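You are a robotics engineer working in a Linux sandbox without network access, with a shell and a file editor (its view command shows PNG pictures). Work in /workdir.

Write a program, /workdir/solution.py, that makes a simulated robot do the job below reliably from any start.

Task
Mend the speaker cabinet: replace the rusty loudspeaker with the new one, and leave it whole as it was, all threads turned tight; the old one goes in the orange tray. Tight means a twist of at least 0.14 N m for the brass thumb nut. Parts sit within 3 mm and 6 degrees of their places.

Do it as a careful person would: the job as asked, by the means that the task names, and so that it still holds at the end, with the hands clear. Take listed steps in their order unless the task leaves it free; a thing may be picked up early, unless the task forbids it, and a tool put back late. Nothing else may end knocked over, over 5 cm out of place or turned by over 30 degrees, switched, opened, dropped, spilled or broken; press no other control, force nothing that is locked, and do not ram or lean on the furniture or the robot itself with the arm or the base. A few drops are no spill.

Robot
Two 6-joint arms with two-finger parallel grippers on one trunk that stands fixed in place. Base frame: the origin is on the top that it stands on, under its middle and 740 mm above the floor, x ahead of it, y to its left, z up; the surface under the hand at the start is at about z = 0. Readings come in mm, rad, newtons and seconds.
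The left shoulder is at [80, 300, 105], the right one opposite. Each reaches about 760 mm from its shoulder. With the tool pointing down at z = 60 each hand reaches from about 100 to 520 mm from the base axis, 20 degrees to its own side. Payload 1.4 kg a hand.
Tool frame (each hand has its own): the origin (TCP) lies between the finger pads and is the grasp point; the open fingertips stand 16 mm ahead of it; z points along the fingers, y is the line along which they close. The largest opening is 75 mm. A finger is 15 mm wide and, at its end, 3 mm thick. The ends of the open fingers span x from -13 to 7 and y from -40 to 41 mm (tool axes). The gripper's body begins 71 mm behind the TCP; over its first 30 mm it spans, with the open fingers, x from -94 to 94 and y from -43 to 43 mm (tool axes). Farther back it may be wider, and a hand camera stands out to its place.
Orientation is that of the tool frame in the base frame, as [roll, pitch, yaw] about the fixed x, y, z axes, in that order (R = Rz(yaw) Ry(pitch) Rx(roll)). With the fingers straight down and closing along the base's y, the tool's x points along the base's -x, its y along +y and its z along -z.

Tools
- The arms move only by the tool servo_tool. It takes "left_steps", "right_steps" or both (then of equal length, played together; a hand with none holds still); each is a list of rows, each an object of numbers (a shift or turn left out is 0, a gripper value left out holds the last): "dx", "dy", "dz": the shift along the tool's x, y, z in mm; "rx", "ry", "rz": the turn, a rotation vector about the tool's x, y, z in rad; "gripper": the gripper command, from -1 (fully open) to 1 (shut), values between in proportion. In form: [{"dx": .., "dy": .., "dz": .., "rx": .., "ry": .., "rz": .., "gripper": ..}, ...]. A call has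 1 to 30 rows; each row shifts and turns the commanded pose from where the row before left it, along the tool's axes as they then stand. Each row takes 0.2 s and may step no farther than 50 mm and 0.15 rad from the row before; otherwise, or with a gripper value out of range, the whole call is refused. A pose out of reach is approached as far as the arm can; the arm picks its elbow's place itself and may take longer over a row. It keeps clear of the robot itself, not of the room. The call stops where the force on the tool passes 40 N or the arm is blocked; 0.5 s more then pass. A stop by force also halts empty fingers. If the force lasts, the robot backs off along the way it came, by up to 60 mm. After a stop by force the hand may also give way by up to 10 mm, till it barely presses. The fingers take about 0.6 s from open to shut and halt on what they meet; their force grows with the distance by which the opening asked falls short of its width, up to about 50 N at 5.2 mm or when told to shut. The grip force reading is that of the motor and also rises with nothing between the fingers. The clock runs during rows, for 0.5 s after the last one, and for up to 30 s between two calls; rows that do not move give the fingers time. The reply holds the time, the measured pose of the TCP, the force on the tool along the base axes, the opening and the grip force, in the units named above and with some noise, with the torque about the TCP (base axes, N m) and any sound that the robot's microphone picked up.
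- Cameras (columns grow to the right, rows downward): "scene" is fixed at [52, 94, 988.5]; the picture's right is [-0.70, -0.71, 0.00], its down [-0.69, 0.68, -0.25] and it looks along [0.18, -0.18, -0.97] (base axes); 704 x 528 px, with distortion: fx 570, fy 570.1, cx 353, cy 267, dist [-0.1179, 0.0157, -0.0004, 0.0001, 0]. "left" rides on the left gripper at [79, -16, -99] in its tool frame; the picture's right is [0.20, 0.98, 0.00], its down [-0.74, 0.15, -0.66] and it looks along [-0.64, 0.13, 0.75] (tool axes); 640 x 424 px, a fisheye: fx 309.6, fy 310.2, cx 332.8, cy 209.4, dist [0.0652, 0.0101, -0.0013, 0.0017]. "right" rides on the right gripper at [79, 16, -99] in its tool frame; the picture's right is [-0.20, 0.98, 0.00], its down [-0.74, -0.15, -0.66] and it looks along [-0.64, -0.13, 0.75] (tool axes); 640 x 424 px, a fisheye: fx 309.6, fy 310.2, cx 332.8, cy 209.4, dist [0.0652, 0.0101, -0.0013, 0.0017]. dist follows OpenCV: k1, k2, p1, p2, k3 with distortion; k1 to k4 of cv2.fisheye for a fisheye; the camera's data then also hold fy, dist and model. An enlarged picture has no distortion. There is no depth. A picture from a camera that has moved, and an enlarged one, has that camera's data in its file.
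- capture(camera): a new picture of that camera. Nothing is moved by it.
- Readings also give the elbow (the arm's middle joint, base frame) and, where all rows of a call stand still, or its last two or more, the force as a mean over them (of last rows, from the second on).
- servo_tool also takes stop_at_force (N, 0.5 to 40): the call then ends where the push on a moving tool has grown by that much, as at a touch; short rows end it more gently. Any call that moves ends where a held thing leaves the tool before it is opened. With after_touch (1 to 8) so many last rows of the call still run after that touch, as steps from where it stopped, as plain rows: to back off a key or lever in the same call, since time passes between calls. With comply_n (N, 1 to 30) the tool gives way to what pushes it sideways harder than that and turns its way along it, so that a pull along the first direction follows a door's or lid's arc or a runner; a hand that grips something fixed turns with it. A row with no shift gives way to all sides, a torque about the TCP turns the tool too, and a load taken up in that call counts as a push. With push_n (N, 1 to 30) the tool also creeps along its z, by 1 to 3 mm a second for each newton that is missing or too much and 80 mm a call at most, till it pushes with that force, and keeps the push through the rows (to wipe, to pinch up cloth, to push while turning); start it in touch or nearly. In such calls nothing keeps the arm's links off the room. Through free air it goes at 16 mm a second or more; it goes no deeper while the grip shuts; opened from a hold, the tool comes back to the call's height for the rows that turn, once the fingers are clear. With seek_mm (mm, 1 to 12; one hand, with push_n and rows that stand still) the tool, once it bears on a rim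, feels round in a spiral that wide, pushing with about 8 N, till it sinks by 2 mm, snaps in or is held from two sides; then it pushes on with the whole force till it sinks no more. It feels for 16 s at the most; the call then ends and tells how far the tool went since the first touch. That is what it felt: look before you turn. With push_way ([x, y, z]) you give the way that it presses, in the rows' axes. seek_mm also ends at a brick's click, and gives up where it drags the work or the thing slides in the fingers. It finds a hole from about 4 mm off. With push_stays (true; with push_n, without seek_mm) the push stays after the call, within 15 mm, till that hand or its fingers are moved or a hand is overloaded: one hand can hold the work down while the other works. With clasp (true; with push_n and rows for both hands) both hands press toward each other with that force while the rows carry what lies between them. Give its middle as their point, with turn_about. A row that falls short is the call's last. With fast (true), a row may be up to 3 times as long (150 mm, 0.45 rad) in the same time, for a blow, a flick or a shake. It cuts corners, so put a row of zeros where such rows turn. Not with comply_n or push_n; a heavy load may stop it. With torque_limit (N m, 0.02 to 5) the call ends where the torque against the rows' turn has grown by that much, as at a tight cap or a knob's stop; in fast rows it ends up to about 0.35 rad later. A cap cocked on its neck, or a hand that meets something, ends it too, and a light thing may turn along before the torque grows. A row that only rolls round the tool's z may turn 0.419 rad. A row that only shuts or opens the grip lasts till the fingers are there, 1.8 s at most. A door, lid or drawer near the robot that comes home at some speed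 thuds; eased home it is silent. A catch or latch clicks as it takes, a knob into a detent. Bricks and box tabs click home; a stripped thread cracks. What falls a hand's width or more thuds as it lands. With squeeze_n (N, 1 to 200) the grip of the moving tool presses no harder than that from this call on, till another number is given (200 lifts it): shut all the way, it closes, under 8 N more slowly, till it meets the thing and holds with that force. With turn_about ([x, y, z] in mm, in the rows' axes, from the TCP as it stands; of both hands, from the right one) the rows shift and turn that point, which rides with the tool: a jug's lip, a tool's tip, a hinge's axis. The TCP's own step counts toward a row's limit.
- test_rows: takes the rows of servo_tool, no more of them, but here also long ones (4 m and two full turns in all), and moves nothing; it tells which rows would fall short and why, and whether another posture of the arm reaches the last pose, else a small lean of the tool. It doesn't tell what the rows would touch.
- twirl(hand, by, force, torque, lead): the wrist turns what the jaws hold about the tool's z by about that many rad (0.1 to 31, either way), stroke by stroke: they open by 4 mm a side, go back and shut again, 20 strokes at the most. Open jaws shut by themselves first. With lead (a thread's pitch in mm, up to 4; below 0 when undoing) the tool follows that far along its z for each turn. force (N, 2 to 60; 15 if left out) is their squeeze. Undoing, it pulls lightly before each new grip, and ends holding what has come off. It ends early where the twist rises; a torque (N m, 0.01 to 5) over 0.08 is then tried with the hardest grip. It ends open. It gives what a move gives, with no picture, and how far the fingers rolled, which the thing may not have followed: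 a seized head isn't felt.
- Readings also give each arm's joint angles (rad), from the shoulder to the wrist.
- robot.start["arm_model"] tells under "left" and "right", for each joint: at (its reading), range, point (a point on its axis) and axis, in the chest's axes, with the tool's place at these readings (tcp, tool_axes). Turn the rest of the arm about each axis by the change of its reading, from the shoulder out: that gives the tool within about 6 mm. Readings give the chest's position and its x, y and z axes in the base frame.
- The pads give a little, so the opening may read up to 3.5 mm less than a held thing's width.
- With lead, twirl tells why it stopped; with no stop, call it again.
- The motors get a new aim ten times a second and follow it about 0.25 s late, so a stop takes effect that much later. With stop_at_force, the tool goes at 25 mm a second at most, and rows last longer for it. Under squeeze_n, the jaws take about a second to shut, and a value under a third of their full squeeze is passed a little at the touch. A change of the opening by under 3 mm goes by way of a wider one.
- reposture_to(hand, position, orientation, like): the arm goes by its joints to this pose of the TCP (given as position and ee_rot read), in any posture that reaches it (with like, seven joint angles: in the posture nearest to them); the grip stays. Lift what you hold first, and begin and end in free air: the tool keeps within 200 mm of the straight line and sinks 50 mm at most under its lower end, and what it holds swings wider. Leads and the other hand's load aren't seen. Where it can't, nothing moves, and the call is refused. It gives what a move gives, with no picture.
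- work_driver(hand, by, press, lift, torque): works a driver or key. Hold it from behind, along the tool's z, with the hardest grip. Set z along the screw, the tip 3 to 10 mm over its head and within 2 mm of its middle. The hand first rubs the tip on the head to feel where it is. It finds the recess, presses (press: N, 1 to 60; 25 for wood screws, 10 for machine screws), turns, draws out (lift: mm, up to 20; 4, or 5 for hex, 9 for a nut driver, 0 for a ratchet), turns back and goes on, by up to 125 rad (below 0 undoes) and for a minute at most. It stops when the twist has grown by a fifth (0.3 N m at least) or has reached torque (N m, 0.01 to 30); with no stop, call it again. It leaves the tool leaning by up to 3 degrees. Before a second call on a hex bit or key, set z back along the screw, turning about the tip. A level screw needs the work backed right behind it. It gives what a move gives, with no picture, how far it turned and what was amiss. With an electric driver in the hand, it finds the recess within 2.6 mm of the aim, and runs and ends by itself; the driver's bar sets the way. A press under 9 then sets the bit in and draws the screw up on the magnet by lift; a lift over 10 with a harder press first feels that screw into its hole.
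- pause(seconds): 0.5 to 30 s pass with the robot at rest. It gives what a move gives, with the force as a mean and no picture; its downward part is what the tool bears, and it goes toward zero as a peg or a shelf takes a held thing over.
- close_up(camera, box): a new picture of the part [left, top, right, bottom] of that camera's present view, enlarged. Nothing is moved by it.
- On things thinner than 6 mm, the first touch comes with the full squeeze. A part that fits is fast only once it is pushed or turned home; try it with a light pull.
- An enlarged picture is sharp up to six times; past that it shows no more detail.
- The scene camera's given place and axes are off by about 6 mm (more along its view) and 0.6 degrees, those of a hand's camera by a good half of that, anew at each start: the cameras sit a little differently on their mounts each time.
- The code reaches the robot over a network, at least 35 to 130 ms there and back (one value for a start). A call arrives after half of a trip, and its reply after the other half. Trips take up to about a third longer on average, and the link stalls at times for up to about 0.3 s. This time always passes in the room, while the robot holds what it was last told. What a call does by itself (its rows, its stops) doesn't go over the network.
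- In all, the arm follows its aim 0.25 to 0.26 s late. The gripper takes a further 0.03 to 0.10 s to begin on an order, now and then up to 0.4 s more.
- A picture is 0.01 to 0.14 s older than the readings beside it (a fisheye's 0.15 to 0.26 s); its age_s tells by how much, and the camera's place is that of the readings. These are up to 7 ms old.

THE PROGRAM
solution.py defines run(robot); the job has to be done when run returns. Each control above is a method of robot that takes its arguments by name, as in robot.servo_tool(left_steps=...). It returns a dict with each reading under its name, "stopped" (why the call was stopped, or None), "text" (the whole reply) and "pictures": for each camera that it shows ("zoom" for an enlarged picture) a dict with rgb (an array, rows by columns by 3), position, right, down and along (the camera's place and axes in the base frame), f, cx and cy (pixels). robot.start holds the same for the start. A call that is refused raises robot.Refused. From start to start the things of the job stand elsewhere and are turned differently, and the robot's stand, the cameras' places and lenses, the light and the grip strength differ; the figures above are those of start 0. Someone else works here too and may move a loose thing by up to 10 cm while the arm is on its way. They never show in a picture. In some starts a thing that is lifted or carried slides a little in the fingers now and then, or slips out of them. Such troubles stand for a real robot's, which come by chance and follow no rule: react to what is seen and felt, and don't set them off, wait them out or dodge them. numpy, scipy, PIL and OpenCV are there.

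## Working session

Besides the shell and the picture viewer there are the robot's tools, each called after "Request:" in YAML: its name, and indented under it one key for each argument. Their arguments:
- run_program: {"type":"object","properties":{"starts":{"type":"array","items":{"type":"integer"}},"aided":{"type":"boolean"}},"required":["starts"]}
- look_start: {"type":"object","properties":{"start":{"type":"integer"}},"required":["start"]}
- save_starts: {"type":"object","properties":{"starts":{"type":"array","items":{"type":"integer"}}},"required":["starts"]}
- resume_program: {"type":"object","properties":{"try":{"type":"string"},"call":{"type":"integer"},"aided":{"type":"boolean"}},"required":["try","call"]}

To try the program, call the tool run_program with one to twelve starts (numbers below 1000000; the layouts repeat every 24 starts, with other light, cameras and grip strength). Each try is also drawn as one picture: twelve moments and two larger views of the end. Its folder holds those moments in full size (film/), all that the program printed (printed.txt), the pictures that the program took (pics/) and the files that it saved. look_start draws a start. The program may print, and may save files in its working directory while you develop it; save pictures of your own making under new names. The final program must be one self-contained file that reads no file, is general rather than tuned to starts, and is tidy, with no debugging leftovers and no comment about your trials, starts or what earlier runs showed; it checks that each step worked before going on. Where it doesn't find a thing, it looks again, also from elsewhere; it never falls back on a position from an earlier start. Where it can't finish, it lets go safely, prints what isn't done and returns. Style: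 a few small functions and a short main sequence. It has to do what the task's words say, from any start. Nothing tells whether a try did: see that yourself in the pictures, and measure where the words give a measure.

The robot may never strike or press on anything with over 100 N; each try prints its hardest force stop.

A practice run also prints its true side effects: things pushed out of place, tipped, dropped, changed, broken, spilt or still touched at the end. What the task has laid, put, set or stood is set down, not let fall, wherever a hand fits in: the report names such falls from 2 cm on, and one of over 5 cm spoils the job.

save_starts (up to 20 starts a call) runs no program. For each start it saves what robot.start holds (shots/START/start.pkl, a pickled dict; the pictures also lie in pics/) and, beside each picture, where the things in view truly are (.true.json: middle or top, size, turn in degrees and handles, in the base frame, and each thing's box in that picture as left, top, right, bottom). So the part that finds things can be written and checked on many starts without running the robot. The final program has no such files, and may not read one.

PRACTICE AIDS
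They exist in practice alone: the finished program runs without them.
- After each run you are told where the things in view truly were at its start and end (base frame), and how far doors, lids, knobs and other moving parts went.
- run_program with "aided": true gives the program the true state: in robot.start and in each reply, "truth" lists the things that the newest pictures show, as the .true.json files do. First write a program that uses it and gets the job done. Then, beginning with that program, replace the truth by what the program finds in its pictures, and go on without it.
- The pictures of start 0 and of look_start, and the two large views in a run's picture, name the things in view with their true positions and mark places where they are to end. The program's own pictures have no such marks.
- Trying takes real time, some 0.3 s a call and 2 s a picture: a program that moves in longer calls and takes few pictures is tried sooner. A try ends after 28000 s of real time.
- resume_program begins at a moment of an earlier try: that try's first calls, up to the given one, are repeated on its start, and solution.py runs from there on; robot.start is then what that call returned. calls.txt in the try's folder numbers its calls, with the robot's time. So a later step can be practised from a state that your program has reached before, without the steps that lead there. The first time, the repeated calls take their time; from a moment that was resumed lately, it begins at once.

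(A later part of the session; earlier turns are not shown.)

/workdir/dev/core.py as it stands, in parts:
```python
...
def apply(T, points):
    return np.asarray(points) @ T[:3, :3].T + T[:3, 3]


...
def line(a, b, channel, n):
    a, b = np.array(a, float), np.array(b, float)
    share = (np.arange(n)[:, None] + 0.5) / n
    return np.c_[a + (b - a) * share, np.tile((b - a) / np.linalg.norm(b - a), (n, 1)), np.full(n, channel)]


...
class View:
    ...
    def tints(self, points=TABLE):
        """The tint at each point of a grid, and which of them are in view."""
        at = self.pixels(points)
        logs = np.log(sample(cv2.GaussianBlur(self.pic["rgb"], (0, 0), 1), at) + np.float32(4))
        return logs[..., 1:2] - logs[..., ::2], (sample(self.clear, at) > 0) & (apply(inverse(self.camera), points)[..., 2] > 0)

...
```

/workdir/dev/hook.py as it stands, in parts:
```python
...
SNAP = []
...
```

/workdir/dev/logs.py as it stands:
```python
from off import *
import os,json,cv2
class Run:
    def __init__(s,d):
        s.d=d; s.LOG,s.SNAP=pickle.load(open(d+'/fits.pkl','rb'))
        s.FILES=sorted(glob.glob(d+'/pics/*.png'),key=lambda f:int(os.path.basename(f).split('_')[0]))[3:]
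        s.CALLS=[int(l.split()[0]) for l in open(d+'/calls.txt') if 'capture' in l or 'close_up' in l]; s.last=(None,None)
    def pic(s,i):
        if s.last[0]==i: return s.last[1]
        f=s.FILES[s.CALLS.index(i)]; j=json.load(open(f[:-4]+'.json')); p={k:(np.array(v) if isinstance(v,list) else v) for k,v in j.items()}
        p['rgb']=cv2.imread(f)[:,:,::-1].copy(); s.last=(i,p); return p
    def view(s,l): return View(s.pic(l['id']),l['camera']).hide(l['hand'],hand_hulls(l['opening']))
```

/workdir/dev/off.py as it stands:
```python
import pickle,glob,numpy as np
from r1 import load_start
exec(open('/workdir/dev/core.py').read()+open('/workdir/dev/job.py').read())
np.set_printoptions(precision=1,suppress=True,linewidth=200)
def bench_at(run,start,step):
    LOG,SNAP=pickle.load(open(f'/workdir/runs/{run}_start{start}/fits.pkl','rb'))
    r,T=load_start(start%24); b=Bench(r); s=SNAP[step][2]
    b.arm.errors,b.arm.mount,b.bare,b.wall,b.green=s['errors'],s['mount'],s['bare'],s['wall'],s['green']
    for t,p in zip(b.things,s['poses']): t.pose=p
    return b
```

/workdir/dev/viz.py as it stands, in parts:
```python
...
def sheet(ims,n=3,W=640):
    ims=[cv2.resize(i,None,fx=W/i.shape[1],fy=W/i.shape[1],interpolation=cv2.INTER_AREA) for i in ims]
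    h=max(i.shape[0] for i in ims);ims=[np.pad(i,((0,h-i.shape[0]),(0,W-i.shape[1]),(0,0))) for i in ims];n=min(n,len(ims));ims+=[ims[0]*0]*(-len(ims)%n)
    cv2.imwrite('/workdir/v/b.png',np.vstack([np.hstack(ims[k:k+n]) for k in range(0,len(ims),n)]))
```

```bash
cd /workdir; grep -h "FELL\|DROP" runs/027_*/trace.txt | grep FELL | cut -c1-220 | head -40; for s in 27 26; do echo == $s; awk '/DROP/,0' runs/027_start$s/trace.txt | grep -v "travel\|spot cab" | head -24 | cut -c1-200; done
```

```text
 238.9  172    FELL [([289.0, -311.0, 22.0], 90, [10.0, 34.0]), ([227.0, -409.0, 64.0], 0, [58.0, 71.0])] hand [ 318.  -319.9  105.1  173.1]
 227.9  182    FELL [([189.0, -66.0, 22.0], 90, [7.0, 38.0]), ([250.0, -171.0, 64.0], 0, [58.0, 71.0])] hand [ 211.8  -66.   105.7 -110.5]
 230.8  169    FELL [([298.0, -344.0, 18.0], 0, [11.0, 24.0]), ([379.0, -457.0, 64.0], 0, [58.0, 71.0])] hand [ 310.  -384.1  106.3  112.4]
 639.2  484    FELL [([274.0, -519.0, 35.0], 23, [-7.0, 77.0])] hand [ 312.4 -477.7  123.1  123.7]
 780.1  615    FELL [([313.0, -416.0, 20.0], 152, [11.0, 28.0])] hand [ 365.1 -397.6  101.9  102.3]
 566.0  435    FELL [([327.0, -155.0, 46.0], 8, [18.0, 74.0])] hand [ 338.6 -164.   121.6 -122.2]
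 655.6  515    FELL [([196.0, -503.0, 19.0], 0, [0.0, 38.0])] hand [ 203.  -497.1  124.   164.9]
 461.3  368    FELL [([162.0, -493.0, 5.0], 0, [0.0, 9.0])] hand [ 160.4 -482.1   99.9   97. ]
 537.3  432    FELL [([307.0, -152.0, 23.0], 0, [4.0, 42.0])] hand [ 315.3 -200.7  124.4 -172.8]
 614.0  504    FELL [([348.0, -543.0, 19.0], 0, [0.0, 38.0])] hand [ 345.9 -487.8  122.  -173.5]
 930.7  791    FELL [([297.0, -302.0, 64.0], 0, [58.0, 71.0]), ([199.0, -484.0, 7.0], 0, [0.0, 13.0])] hand [ 204.9 -471.5  102.6   98.1]
 495.8  359    FELL [([177.0, -469.0, 5.0], 0, [0.0, 9.0])] hand [ 168.2 -469.8  101.5  158.9]
 724.6  544    FELL [([268.0, -423.0, 37.0], 0, [32.0, 41.0])] hand [ 277.1 -414.1  100.3  111. ]
 816.4  619    FELL [([293.0, -332.0, 26.0], 144, [12.0, 40.0]), ([318.0, -519.0, 7.0], 0, [0.0, 13.0])] hand [ 320.6 -300.6  101.5  178.3]
 222.5  170    FELL [([274.0, -331.0, 65.0], 0, [58.0, 71.0]), ([279.0, -418.0, 64.0], 0, [58.0, 71.0])] hand [ 266.9 -348.6  106.8  157. ]
 538.1  427    FELL [([303.0, -165.0, 23.0], 0, [4.0, 42.0])] hand [ 298.4 -184.5  126.3 -157.4]
 610.7  490    FELL [([300.0, -500.0, 36.0], 24, [-7.0, 79.0])] hand [ 299.7 -469.9  124.9  162.5]
 938.1  764    FELL [([282.0, -298.0, 64.0], 0, [58.0, 71.0]), ([262.0, -423.0, 18.0], 180, [11.0, 24.0])] hand [ 270.7 -431.7  100.8  149.7]
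 453.2  363    FELL [([328.0, -143.0, 10.0], 90, [0.0, 20.0])] hand [ 324.3 -151.9   98.9 -113.2]
 471.7  379    FELL [([245.0, -430.0, 5.0], 0, [0.0, 9.0])] hand [ 222.  -448.8  102.8   93.9]
 595.5  451    FELL [([229.0, -168.0, 7.0], 0, [0.0, 13.0]), ([305.0, -244.0, 18.0], 8, [10.0, 27.0])] hand [ 294.7 -243.   106.8 -139.7]
== 27
 224.0  179    DROP thumb nut at row 3
 227.9  182    FELL [([189.0, -66.0, 22.0], 90, [7.0, 38.0]), ([250.0, -171.0, 64.0], 0, [58.0, 71.0])] hand [ 211.8  -66.   105.7 -110.5]
 227.9  182  ! put the thumb nut slipped out of the fingers
 227.9  182  > find nut
 230.2  184   > hunt nut
 233.6  188    askew [186, 188] ['[190. -63.  21.] 39 0.83', '[191. -61.  13.] 24 0.83'] cpu 7.3
 233.6  189    askew [189] ['[189. -73.  25.] 91 0.86', '[191. -70.  17.] 41 0.57'] cpu 1.1
 233.6  190    askew [190] ['[189. -73.  25.] 91 0.89', '[191. -70.  16.] 40 0.59'] cpu 0.9
 233.6  191    askew [191] ['[189. -73.  25.] 90 0.90', '[191. -70.  16.] 42 0.55'] cpu 0.9
 233.6  191   < hunt nut = True [189.1 -73.4  25.2 -90.5] tilt 90 astray True true [189.0, -66.0, 22.0] -1.0 tilt 90
 233.6  191  < parking nut = Place[ 124.  -132.     0.   -85.8] 
 233.6  191  > find nut
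 245.8  193   > hunt nut
 249.1  197    askew [195, 197] ['[194. -58.  14.] 46 0.86', '[194. -58.  14.] 46 0.85'] cpu 7.3
 249.1  198    askew [198] ['[190. -73.  22.] 91 0.79', '[196. -65.   7.] 35 0.55'] cpu 1.3
 249.1  199    askew [199] ['[190. -73.  22.] 91 0.81', '[196. -66.   7.] 36 0.58'] cpu 1.1
 249.1  200    askew [200] ['[190. -73.  22.] 91 0.76', '[192. -56.  18.] 79 0.48'] cpu 0.9
 249.1  200   < hunt nut = True [189.9 -72.9  22.1 -90.5] tilt 91 astray True true [189.0, -66.0, 22.0] -1.0 tilt 90
 249.1  200  ! choose_grasp there is no room to take the thumb nut
 265.6  202  end fmax 5.58121850495033 real 378 cpu 36
== 26
 234.6  169    DROP thumb nut at row 4
 238.9  172    FELL [([289.0, -311.0, 22.0], 90, [10.0, 34.0]), ([227.0, -409.0, 64.0], 0, [58.0, 71.0])] hand [ 318.  -319.9  105.1  173.1]
 238.9  172  ! put the thumb nut slipped out of the fingers
 238.9  172  > find nut
 241.3  174   > hunt nut
 244.9  178    askew [176, 178] ['[ 296. -313.   21.] 91 0.90', '[ 296. -313.   21.] 91 0.89'] cpu 7.6
 244.9  179    askew [179] ['[ 296. -312.   23.] 90 0.88', '[ 294. -312.   31.] 123 0.52'] cpu 1.0
 244.9  180    askew [180] ['[ 294. -206.   38.] 68 0.47', '[ 297. -206.   34.] 64 0.46'] cpu 0.9
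 244.9  180   < hunt nut = True [ 296.  -312.    22.8  -13.5] tilt 90 astray True true [289.0, -311.0, 22.0] 78.0 tilt 90
 244.9  180  < parking nut = Place[ 372. -376.    0.  -96.] 
 244.9  180  > find nut
 256.8  182   > hunt nut
 260.7  186    askew [184, 186] ['[ 297. -313.   21.] 91 0.92', '[ 297. -313.   21.] 91 0.92'] cpu 7.2
 260.7  187    askew [187] ['[ 295. -312.   26.] 91 0.80', '[ 295. -312.   26.] 91 0.80'] cpu 1.1
 260.7  188    askew [188] ['[ 292. -208.   38.] 65 0.50', '[ 306. -207.   41.] 112 0.46'] cpu 1.1
 260.7  188   < hunt nut = True [ 295.3 -312.5   25.6  -13.9] tilt 91 astray True true [289.0, -311.0, 22.0] 78.0 tilt 90
 260.7  188  < choose_grasp nut Place[ 372. -376.    0.  -96.] = [-10.3  -2.6  14.5  22.5] lean -0.83 room 4
 260.7  188  > pick nut [-10.3  -2.6  14.5  22.5]
 279.8  191   < spot nut  =  [0.1, 0.09] [ 295.3 -312.5   25.6  -13.9] true [289.0, -311.0, 22.0] 78.0 tilt 90
 279.8  191  ! pick the thumb nut isn't where it was
 279.8  191  > find nut
 282.2  193   > hunt nut
 288.2  197    askew [195, 197] ['[ 297. -314.   20.] 85 0.77', '[ 297. -314.   20.] 85 0.77'] cpu 7.9
 288.2  198    askew [198] ['[ 297. -313.   23.] 90 0.90', '[ 296. -311.   27.] 119 0.60'] cpu 1.1
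```

```bash
cd /workdir; for s in 34 36 29 40 41; do echo == $s; n=$(grep -n DROP runs/027_start$s/trace.txt | tail -1 | cut -d: -f1); tail -n +$n runs/027_start$s/trace.txt | grep -v "travel\|spot cab\|> find\|> hunt\|askew \[[0-9]*\]" | head -16 | cut -c1-190; done
```

```text
== 34
 809.8  616    DROP thumb nut at row 14
 816.4  619    FELL [([293.0, -332.0, 26.0], 144, [12.0, 40.0]), ([318.0, -519.0, 7.0], 0, [0.0, 13.0])] hand [ 320.6 -300.6  101.5  178.3]
 816.4  619  ! put the thumb nut slipped out of the fingers
 822.5  625    askew [623, 625] ['[ 298. -335.   20.] 37 0.98', '[ 298. -335.   20.] 37 0.98'] cpu 7.0
 822.5  626   < hunt nut = True [ 291.6 -329.    33.2  119.7] tilt 145 astray True true [293.0, -332.0, 26.0] -179.0 tilt 144
 822.5  626  < choose_grasp nut Place[-60.    0.   63.2   0. ] = [ -1.2  -1.   -4.3 -45. ] lean -2.91 room -1
 822.5  626  > pick nut [ -1.2  -1.   -4.3 -45. ]
 838.6  629   < spot nut  =  [0.86, 0.85] [ 291.6 -328.1   33.2  119.7] true [293.0, -332.0, 26.0] -179.0 tilt 144
 841.3  631    < spot nut  =  [0.81, 0.81] [ 289.2 -326.5   33.2  119.7] true [293.0, -332.0, 26.0] -179.0 tilt 144
 842.4  633    < spot nut  =  [0.83, 0.83] [ 290.  -326.5   33.2  119.6] true [293.0, -332.0, 26.0] -179.0 tilt 144
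 842.4  633   < line_up nut [ -7.8   5.6 -20.8 -45. ] 2 = None [-1.09 -0.87 -0.9  -0.19  0.46 -0.01]
 844.0  635    < spot nut  =  [0.51, 0.52] [ 290.  -326.5   33.2  119.6] true [293.0, -332.0, 26.0] -179.0 tilt 144
 844.0  635   ! line_up the thumb nut isn't where it was
 844.0  635  ! pick the thumb nut isn't where it was
 853.3  641    askew [639, 641] ['[ 297. -337.   18.] 38 0.94', '[ 297. -337.   18.] 38 0.94'] cpu 8.1
 853.3  644   < hunt nut = True [ 290.8 -330.3   31.1  156.4] tilt 147 astray True true [293.0, -332.0, 26.0] -179.0 tilt 144
== 36
 934.4  761    DROP thumb nut at row 6
 938.1  764    FELL [([282.0, -298.0, 64.0], 0, [58.0, 71.0]), ([262.0, -423.0, 18.0], 180, [11.0, 24.0])] hand [ 270.7 -431.7  100.8  149.7]
 938.1  764  ! put the thumb nut slipped out of the fingers
 943.9  770    askew [768, 770] ['[ 262. -422.   12.] 3 0.96', '[ 262. -422.   25.] 177 0.95'] cpu 6.6
 943.9  773   < hunt nut = True [ 261.4 -421.7   25.7  128.5] tilt 179 astray True true [262.0, -423.0, 18.0] -96.0 tilt 180
 943.9  773  < choose_grasp nut Place[60.   0.  63.2  0. ] = [ -0.1  -6.3  -3.3 -90. ] lean -2.39 room -2
 943.9  773  > pick nut [ -0.1  -6.3  -3.3 -90. ]
 961.1  776   < spot nut  =  [0.91, 0.8] [ 260.2 -424.    25.6  128.5] true [262.0, -423.0, 18.0] -96.0 tilt 180
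 963.8  778    < spot nut  =  [0.85, 0.81] [ 257.5 -426.5   25.6  128.5] true [262.0, -423.0, 18.0] -96.0 tilt 180
 964.7  780    < spot nut  =  [0.75, 0.75] [ 257.5 -426.4   25.6  128.5] true [262.0, -423.0, 18.0] -96.0 tilt 180
 964.7  780   < line_up nut [ -0.1  -6.3 -23.3 -90. ] 2 = None [-0.69 -0.4   1.15  0.08 -0.02 -0.12]
 966.2  782    < spot nut  =  [0.49, 0.36] [ 257.5 -426.4   25.6  128.5] true [262.0, -423.0, 18.0] -96.0 tilt 180
 966.2  782   ! line_up the thumb nut isn't where it was
 966.2  782  ! pick the thumb nut isn't where it was
 983.3  789    askew [787, 789] ['[ 261. -419.   12.] 9 0.91', '[ 265. -427.   12.] 49 0.88'] cpu 6.1
 983.3  792   < hunt nut = True [ 261.5 -422.2   24.5 -180. ] tilt 179 astray True true [262.0, -423.0, 18.0] -96.0 tilt 180
== 29
 774.4  612    DROP clamp bar at row 10
 780.1  615    FELL [([313.0, -416.0, 20.0], 152, [11.0, 28.0])] hand [ 365.1 -397.6  101.9  102.3]
 780.1  615  ! put the clamp bar slipped out of the fingers
 787.2  621    askew [619, 621] ['[ 386. -506.    7.] 9 0.65', '[ 473. -473.   28.] 12 0.64'] cpu 10.3
 802.1  625    askew [623, 625] ['[ 419. -359.   28.] 16 0.70', '[ 299. -399.   38.] 7 0.69'] cpu 10.7
 816.7  629    askew [627, 629] ['[ 423. -351.   23.] 13 0.71', '[ 435. -345.    9.] 8 0.64'] cpu 12.0
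 816.7  629   < hunt bar = True [ 422.9 -351.4   23.   -78.8] tilt 13 astray True true [313.0, -416.0, 20.0] -78.0 tilt 152
 816.7  629  < choose_grasp bar Place[ 0.   0.  49.3  0. ] = [   0.3   -0.    17.5 -180. ] lean -0.02 room 4
 816.7  629  > pick bar [   0.3   -0.    17.5 -180. ]
 835.2  632   < spot bar  =  [0.36, 0.28] [ 422.9 -351.4   23.   -78.8] true [313.0, -416.0, 20.0] -78.0 tilt 152
 835.2  632  ! pick the clamp bar isn't where it was
 836.1  634   * ["right hand out of reach, approached as far as the arm can: row 1 (row 1: the arm can't take that pose from this posture; short by 0.0 mm and 0.052 rad)"] [-1.2, 0.7, -1.2]
 841.9  638    askew [636, 638] ['[ 315. -417.   36.] 2 0.72', '[ 324. -405.   42.] 7 0.67'] cpu 9.8
 856.0  642    askew [640, 642] ['[ 308. -393.   52.] 6 0.67', '[ 308. -378.   34.] 9 0.65'] cpu 10.5
 856.0  642   < hunt bar = True [ 314.7 -416.7   35.6  -77.1] tilt 2 astray True true [313.0, -416.0, 20.0] -78.0 tilt 152
 856.0  642  < choose_grasp bar Place[ 0.   0.  49.3  0. ] = [  0.2  -0.   17.5 180. ] lean -0.02 room 10
== 40
 449.5  360    DROP clamp bar at row 6
 453.2  363    FELL [([328.0, -143.0, 10.0], 90, [0.0, 20.0])] hand [ 324.3 -151.9   98.9 -113.2]
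 453.2  363  ! put the clamp bar slipped out of the fingers
 453.2  363  < parking bar = Place[ 380.  -192.     0.  -132.8] 
 459.8  369    askew [367, 369] ['[ 241. -213.   22.] 3 0.56', '[201. -25.  22.] 16 0.55'] cpu 11.0
 474.3  373    askew [371, 373] ['[191. -26.  24.] 5 0.65', '[183. -27.  23.] 1 0.63'] cpu 8.4
 487.8  377    askew [375, 377] ['[ 320. -146.    1.] 3 0.65', '[ 320. -146.    1.] 3 0.63'] cpu 12.4
 504.5  381    askew [379, 381] ['[ 507. -186.    3.] 7 0.54', '[ 503. -185.    8.] 7 0.53'] cpu 12.5
 504.5  381   < hunt bar = True [ 320.3 -145.7    0.   -69.5] tilt 0 astray False true [328.0, -143.0, 10.0] -73.0 tilt 90
 504.5  381  < choose_grasp bar Place[ 380.  -192.     0.  -132.8] = [ 1.1  0.  17.4 -0. ] lean 0.10 room -3
 504.5  381  > pick bar [ 1.1  0.  17.4 -0. ]
 522.2  384   < spot bar  =  [0.3, 0.14, 0.38, 0.36, 0.3, 0.31, 0.32, 0.37, 0.59, 0.28] [ 320.3 -145.7    0.   -69.5] true [328.0, -143.0, 10.0] -73.0 tilt 90
 522.2  384  ! pick the clamp bar isn't where it was
 522.2  384  < parking bar = Place[ 380.  -192.     0.  -132.8] 
 529.9  388   < spot bar  150 =  [0.24, 0.27, 0.41, 0.52, 0.3, 0.43, 0.38, 0.45, 0.62, 0.4] [ 320.3 -145.7    0.   -69.5] true [328.0, -143.0, 10.0] -73.0 tilt 90
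 533.0  390   < spot bar  260 =  [0.47, 0.47, 0.44, 0.43, 0.41, 0.49, 0.47, 0.43, 0.43, 0.3] [ 320.3 -145.7    0.   -69.5] true [328.0, -143.0, 10.0] -73.0 tilt 90
== 41
 466.7  376    DROP clamp bar at row 11
 471.7  379    FELL [([245.0, -430.0, 5.0], 0, [0.0, 9.0])] hand [ 222.  -448.8  102.8   93.9]
 471.7  379  ! put the clamp bar slipped out of the fingers
 471.7  379  < parking bar = Place[ 136.  -480.     0.   -85.4] 
 478.2  385    askew [383, 385] ['[ 246. -431.    3.] 4 0.82', '[ 246. -431.    3.] 4 0.82'] cpu 9.7
 478.2  385   < hunt bar = True [ 245.9 -430.5    0.   -52.5] tilt 0 astray False true [245.0, -430.0, 5.0] -52.0 tilt 0
 478.2  385  ! choose_grasp there is no room to take the clamp bar
 492.3  387  end fmax 14.263940549511556 real 563 cpu 29
```

```bash
cd /workdir/dev; python3 - <<'E'
from logs import *
ims=[]
for s,i in [(27,188),(26,178),(34,625),(36,770),(29,621),(40,369),(41,385),(26,191),(34,635)]:
    R=Run('/workdir/runs/027_start%d'%s); im=R.pic(i)['rgb'][:,:,::-1].copy(); cv2.putText(im,'%d:%d'%(s,i),(5,20),0,.7,(255,255,0),2); ims.append(im)
cv2.imwrite('/workdir/v/b.png',np.vstack([np.hstack(ims[k:k+3]) for k in (0,3,6)]))
E
```

```text
(no output)
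```

View /workdir/v/b.png

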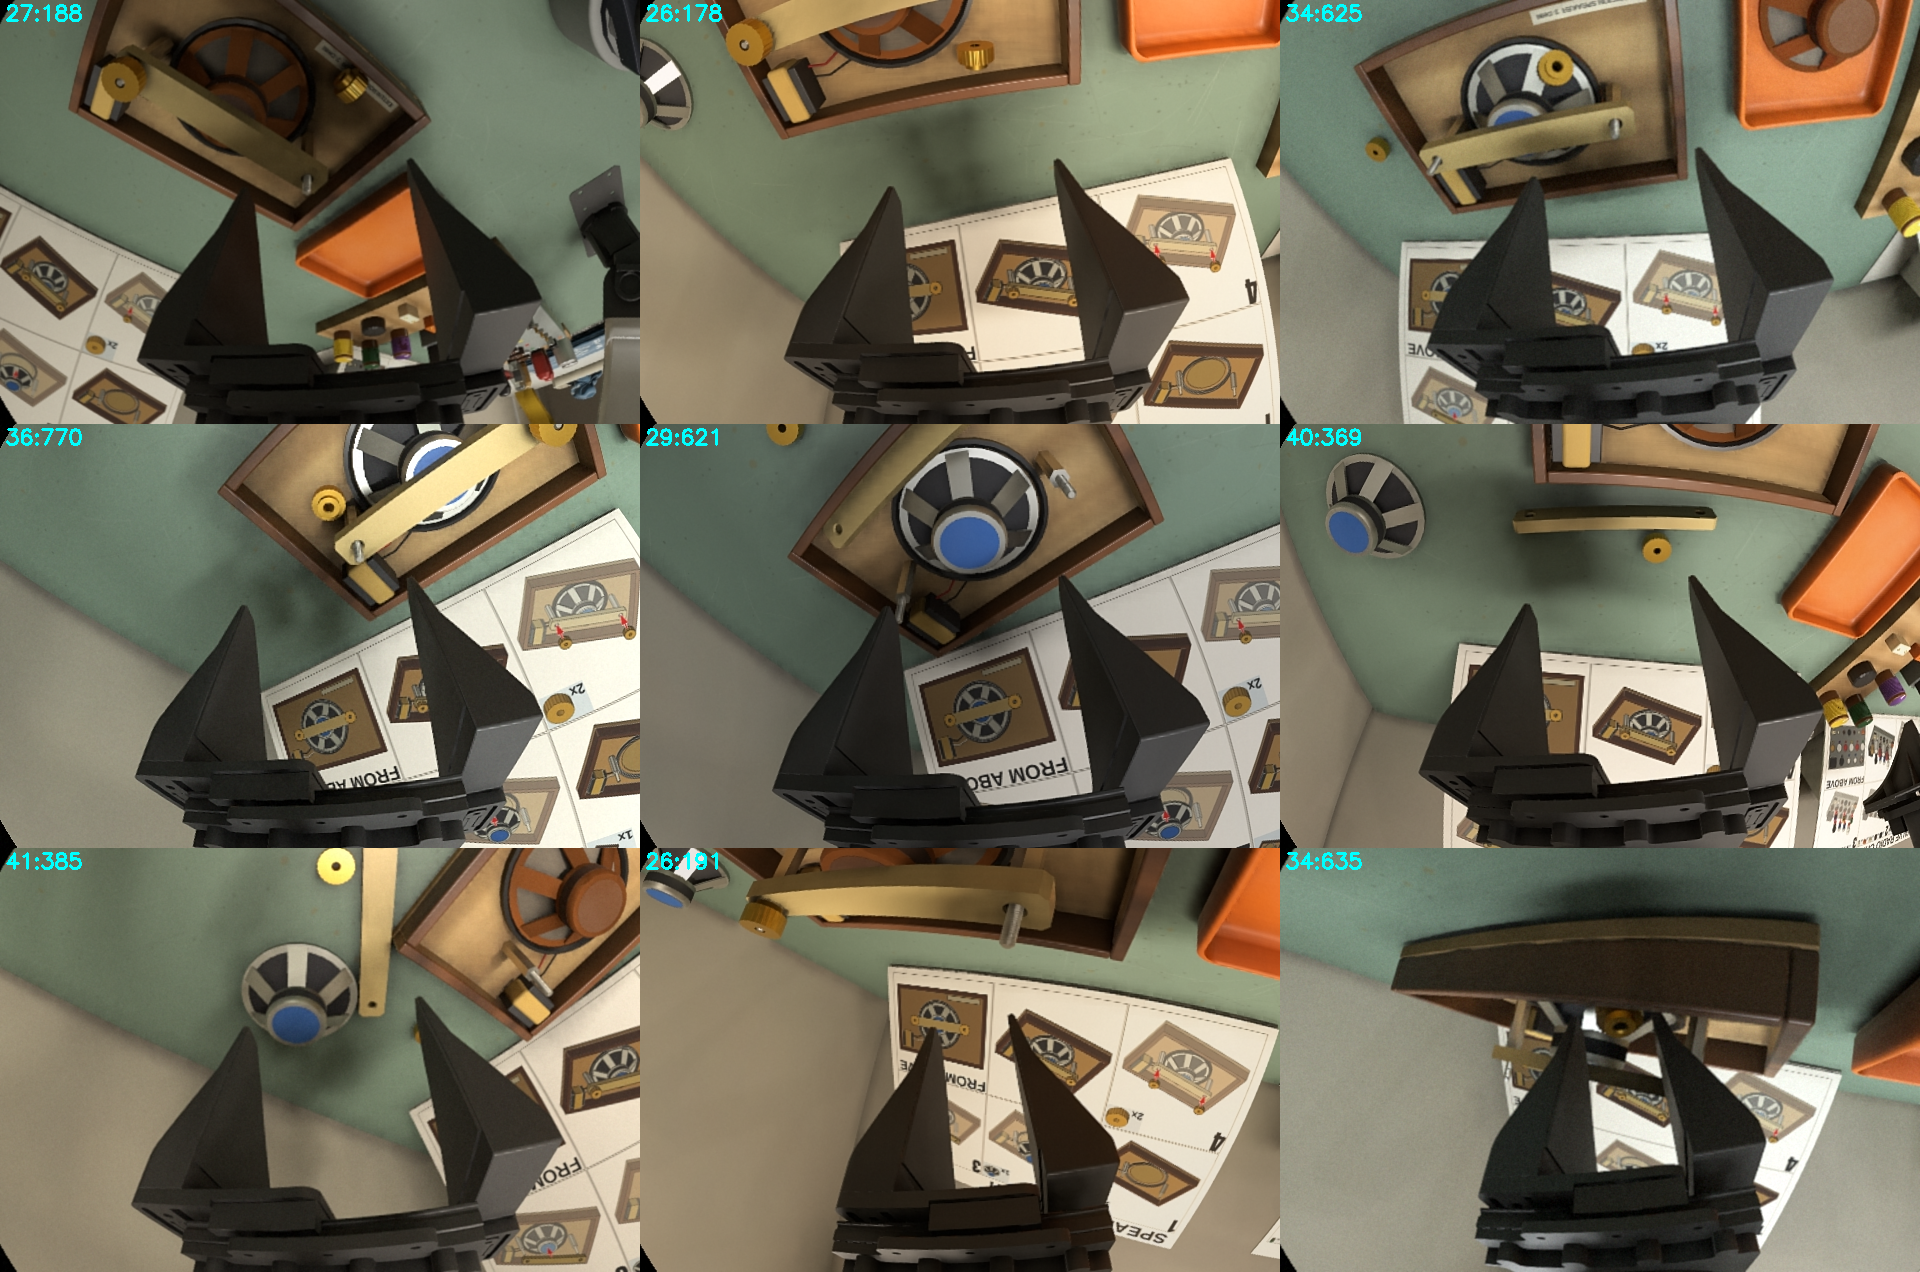

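```bash
cd /workdir/dev; cat > o13.py <<'E'
from logs import *
np.set_printoptions(precision=2)
for d in sorted(glob.glob('/workdir/runs/02[67]_start*')):
    R=Run(d); green=R.SNAP[1][2]['green']
    L=[l for l in R.LOG if l['outline']=='bar_outline' and l['score']>.7]
    if not L: continue
    out=[];fl=[];wl=[]
    for l in L[::max(len(L)//14,1)]:
        v=R.view(l); P=apply(l['frame'],line((-50,0,4.5),(50,0,4.5),0,20)[None,:,:3])
        t,sh=v.tints(P)
        if sh.sum()>5: out.append(np.median(t[sh]-green,0))
    for l in [l for l in R.LOG if l['outline']=='cabinet_outline' and l['score']>.8][5:60:9]:
        v=R.view(l)
        for z,y,o in ((12,-48,fl),(32,-71,wl)):
            t,sh=v.tints(apply(l['frame'],line((55,y,z),(85,y,z),0,20)[None,:,:3]))
            if sh.sum()>5: o.append(np.median(t[sh]-green,0))
    print(d[-11:],green,'bar',np.min(out,0),np.max(out,0),'floor',np.min(fl,0),np.max(fl,0),'wall',np.max(wl,0))
E
timeout 550 python3 o13.py
```

```text
026_start24 [0.11 0.19] bar [-0.3   0.19] [-0.24  0.36] floor [-0.37  0.22] [-0.34  0.26] wall [-0.36  0.14]
026_start25 [0.09 0.2 ] bar [-0.28  0.21] [-0.26  0.25] floor [-0.39  0.2 ] [-0.37  0.29] wall [-0.4   0.12]
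026_start27 [0.13 0.19] bar [-0.32  0.21] [-0.29  0.36] floor [-0.38  0.2 ] [-0.37  0.25] wall [-0.39  0.09]
026_start28 [0.08 0.2 ] bar [-0.31  0.21] [-0.25  0.38] floor [-0.41  0.21] [-0.35  0.34] wall [-0.35  0.13]
026_start30 [0.08 0.23] bar [-0.31  0.2 ] [-0.25  0.38] floor [-0.37  0.23] [-0.36  0.27] wall [-0.36  0.14]
026_start31 [0.16 0.14] bar [-0.26  0.19] [-0.26  0.24] floor [-0.37  0.21] [-0.36  0.23] wall [-0.42  0.16]
026_start35 [0.11 0.2 ] bar [-0.31  0.21] [-0.26  0.31] floor [-0.38  0.21] [-0.36  0.23] wall [-0.38  0.14]
026_start37 [0.14 0.2 ] bar [-0.3  0.2] [-0.27  0.32] floor [-0.37  0.2 ] [-0.36  0.21] wall [-0.3   0.11]
026_start38 [0.11 0.18] bar [-0.3   0.22] [-0.25  0.35] floor [-0.37  0.22] [-0.35  0.24] wall [-0.32  0.15]
026_start39 [0.13 0.18] bar [-0.3   0.21] [-0.25  0.34] floor [-0.4  0.2] [-0.33  0.31] wall [-0.24  0.06]
026_start45 [0.12 0.14] bar [-0.31  0.2 ] [-0.25  0.35] floor [-0.37  0.2 ] [-0.36  0.26] wall [-0.37  0.14]
026_start47 [0.12 0.22] bar [-0.3   0.17] [-0.25  0.34] floor [-0.38  0.22] [-0.35  0.28] wall [-0.34  0.13]
027_start29 [0.15 0.13] bar [-0.59  0.22] [-0.27  0.46] floor [-0.39  0.22] [-0.35  0.26] wall [-0.44  0.17]
027_start32 [0.08 0.23] bar [-0.3   0.21] [-0.25  0.28] floor [-0.35  0.21] [-0.35  0.21] wall [-0.38  0.13]
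027_start33 [0.15 0.16] bar [-0.29  0.21] [-0.26  0.28] floor [-0.37  0.2 ] [-0.36  0.23] wall [-0.41  0.14]
027_start34 [0.17 0.13] bar [-0.3  0.2] [-0.26  0.31] floor [-0.37  0.2 ] [-0.36  0.23] wall [-0.38  0.12]
027_start36 [0.16 0.15] bar [-0.27  0.22] [-0.25  0.26] floor [-0.37  0.2 ] [-0.36  0.22] wall [-0.39  0.1 ]
027_start40 [0.1  0.17] bar [-0.57 -0.07] [-0.16  0.52] floor [-0.38  0.22] [-0.35  0.26] wall [-0.31  0.15]
027_start41 [0.1 0.2] bar [-0.26  0.21] [-0.25  0.24] floor [-0.37  0.2 ] [-0.35  0.22] wall [-0.39  0.12]
027_start42 [0.13 0.16] bar [-0.3   0.18] [-0.25  0.35] floor [-0.36  0.2 ] [-0.34  0.22] wall [-0.34  0.13]
```

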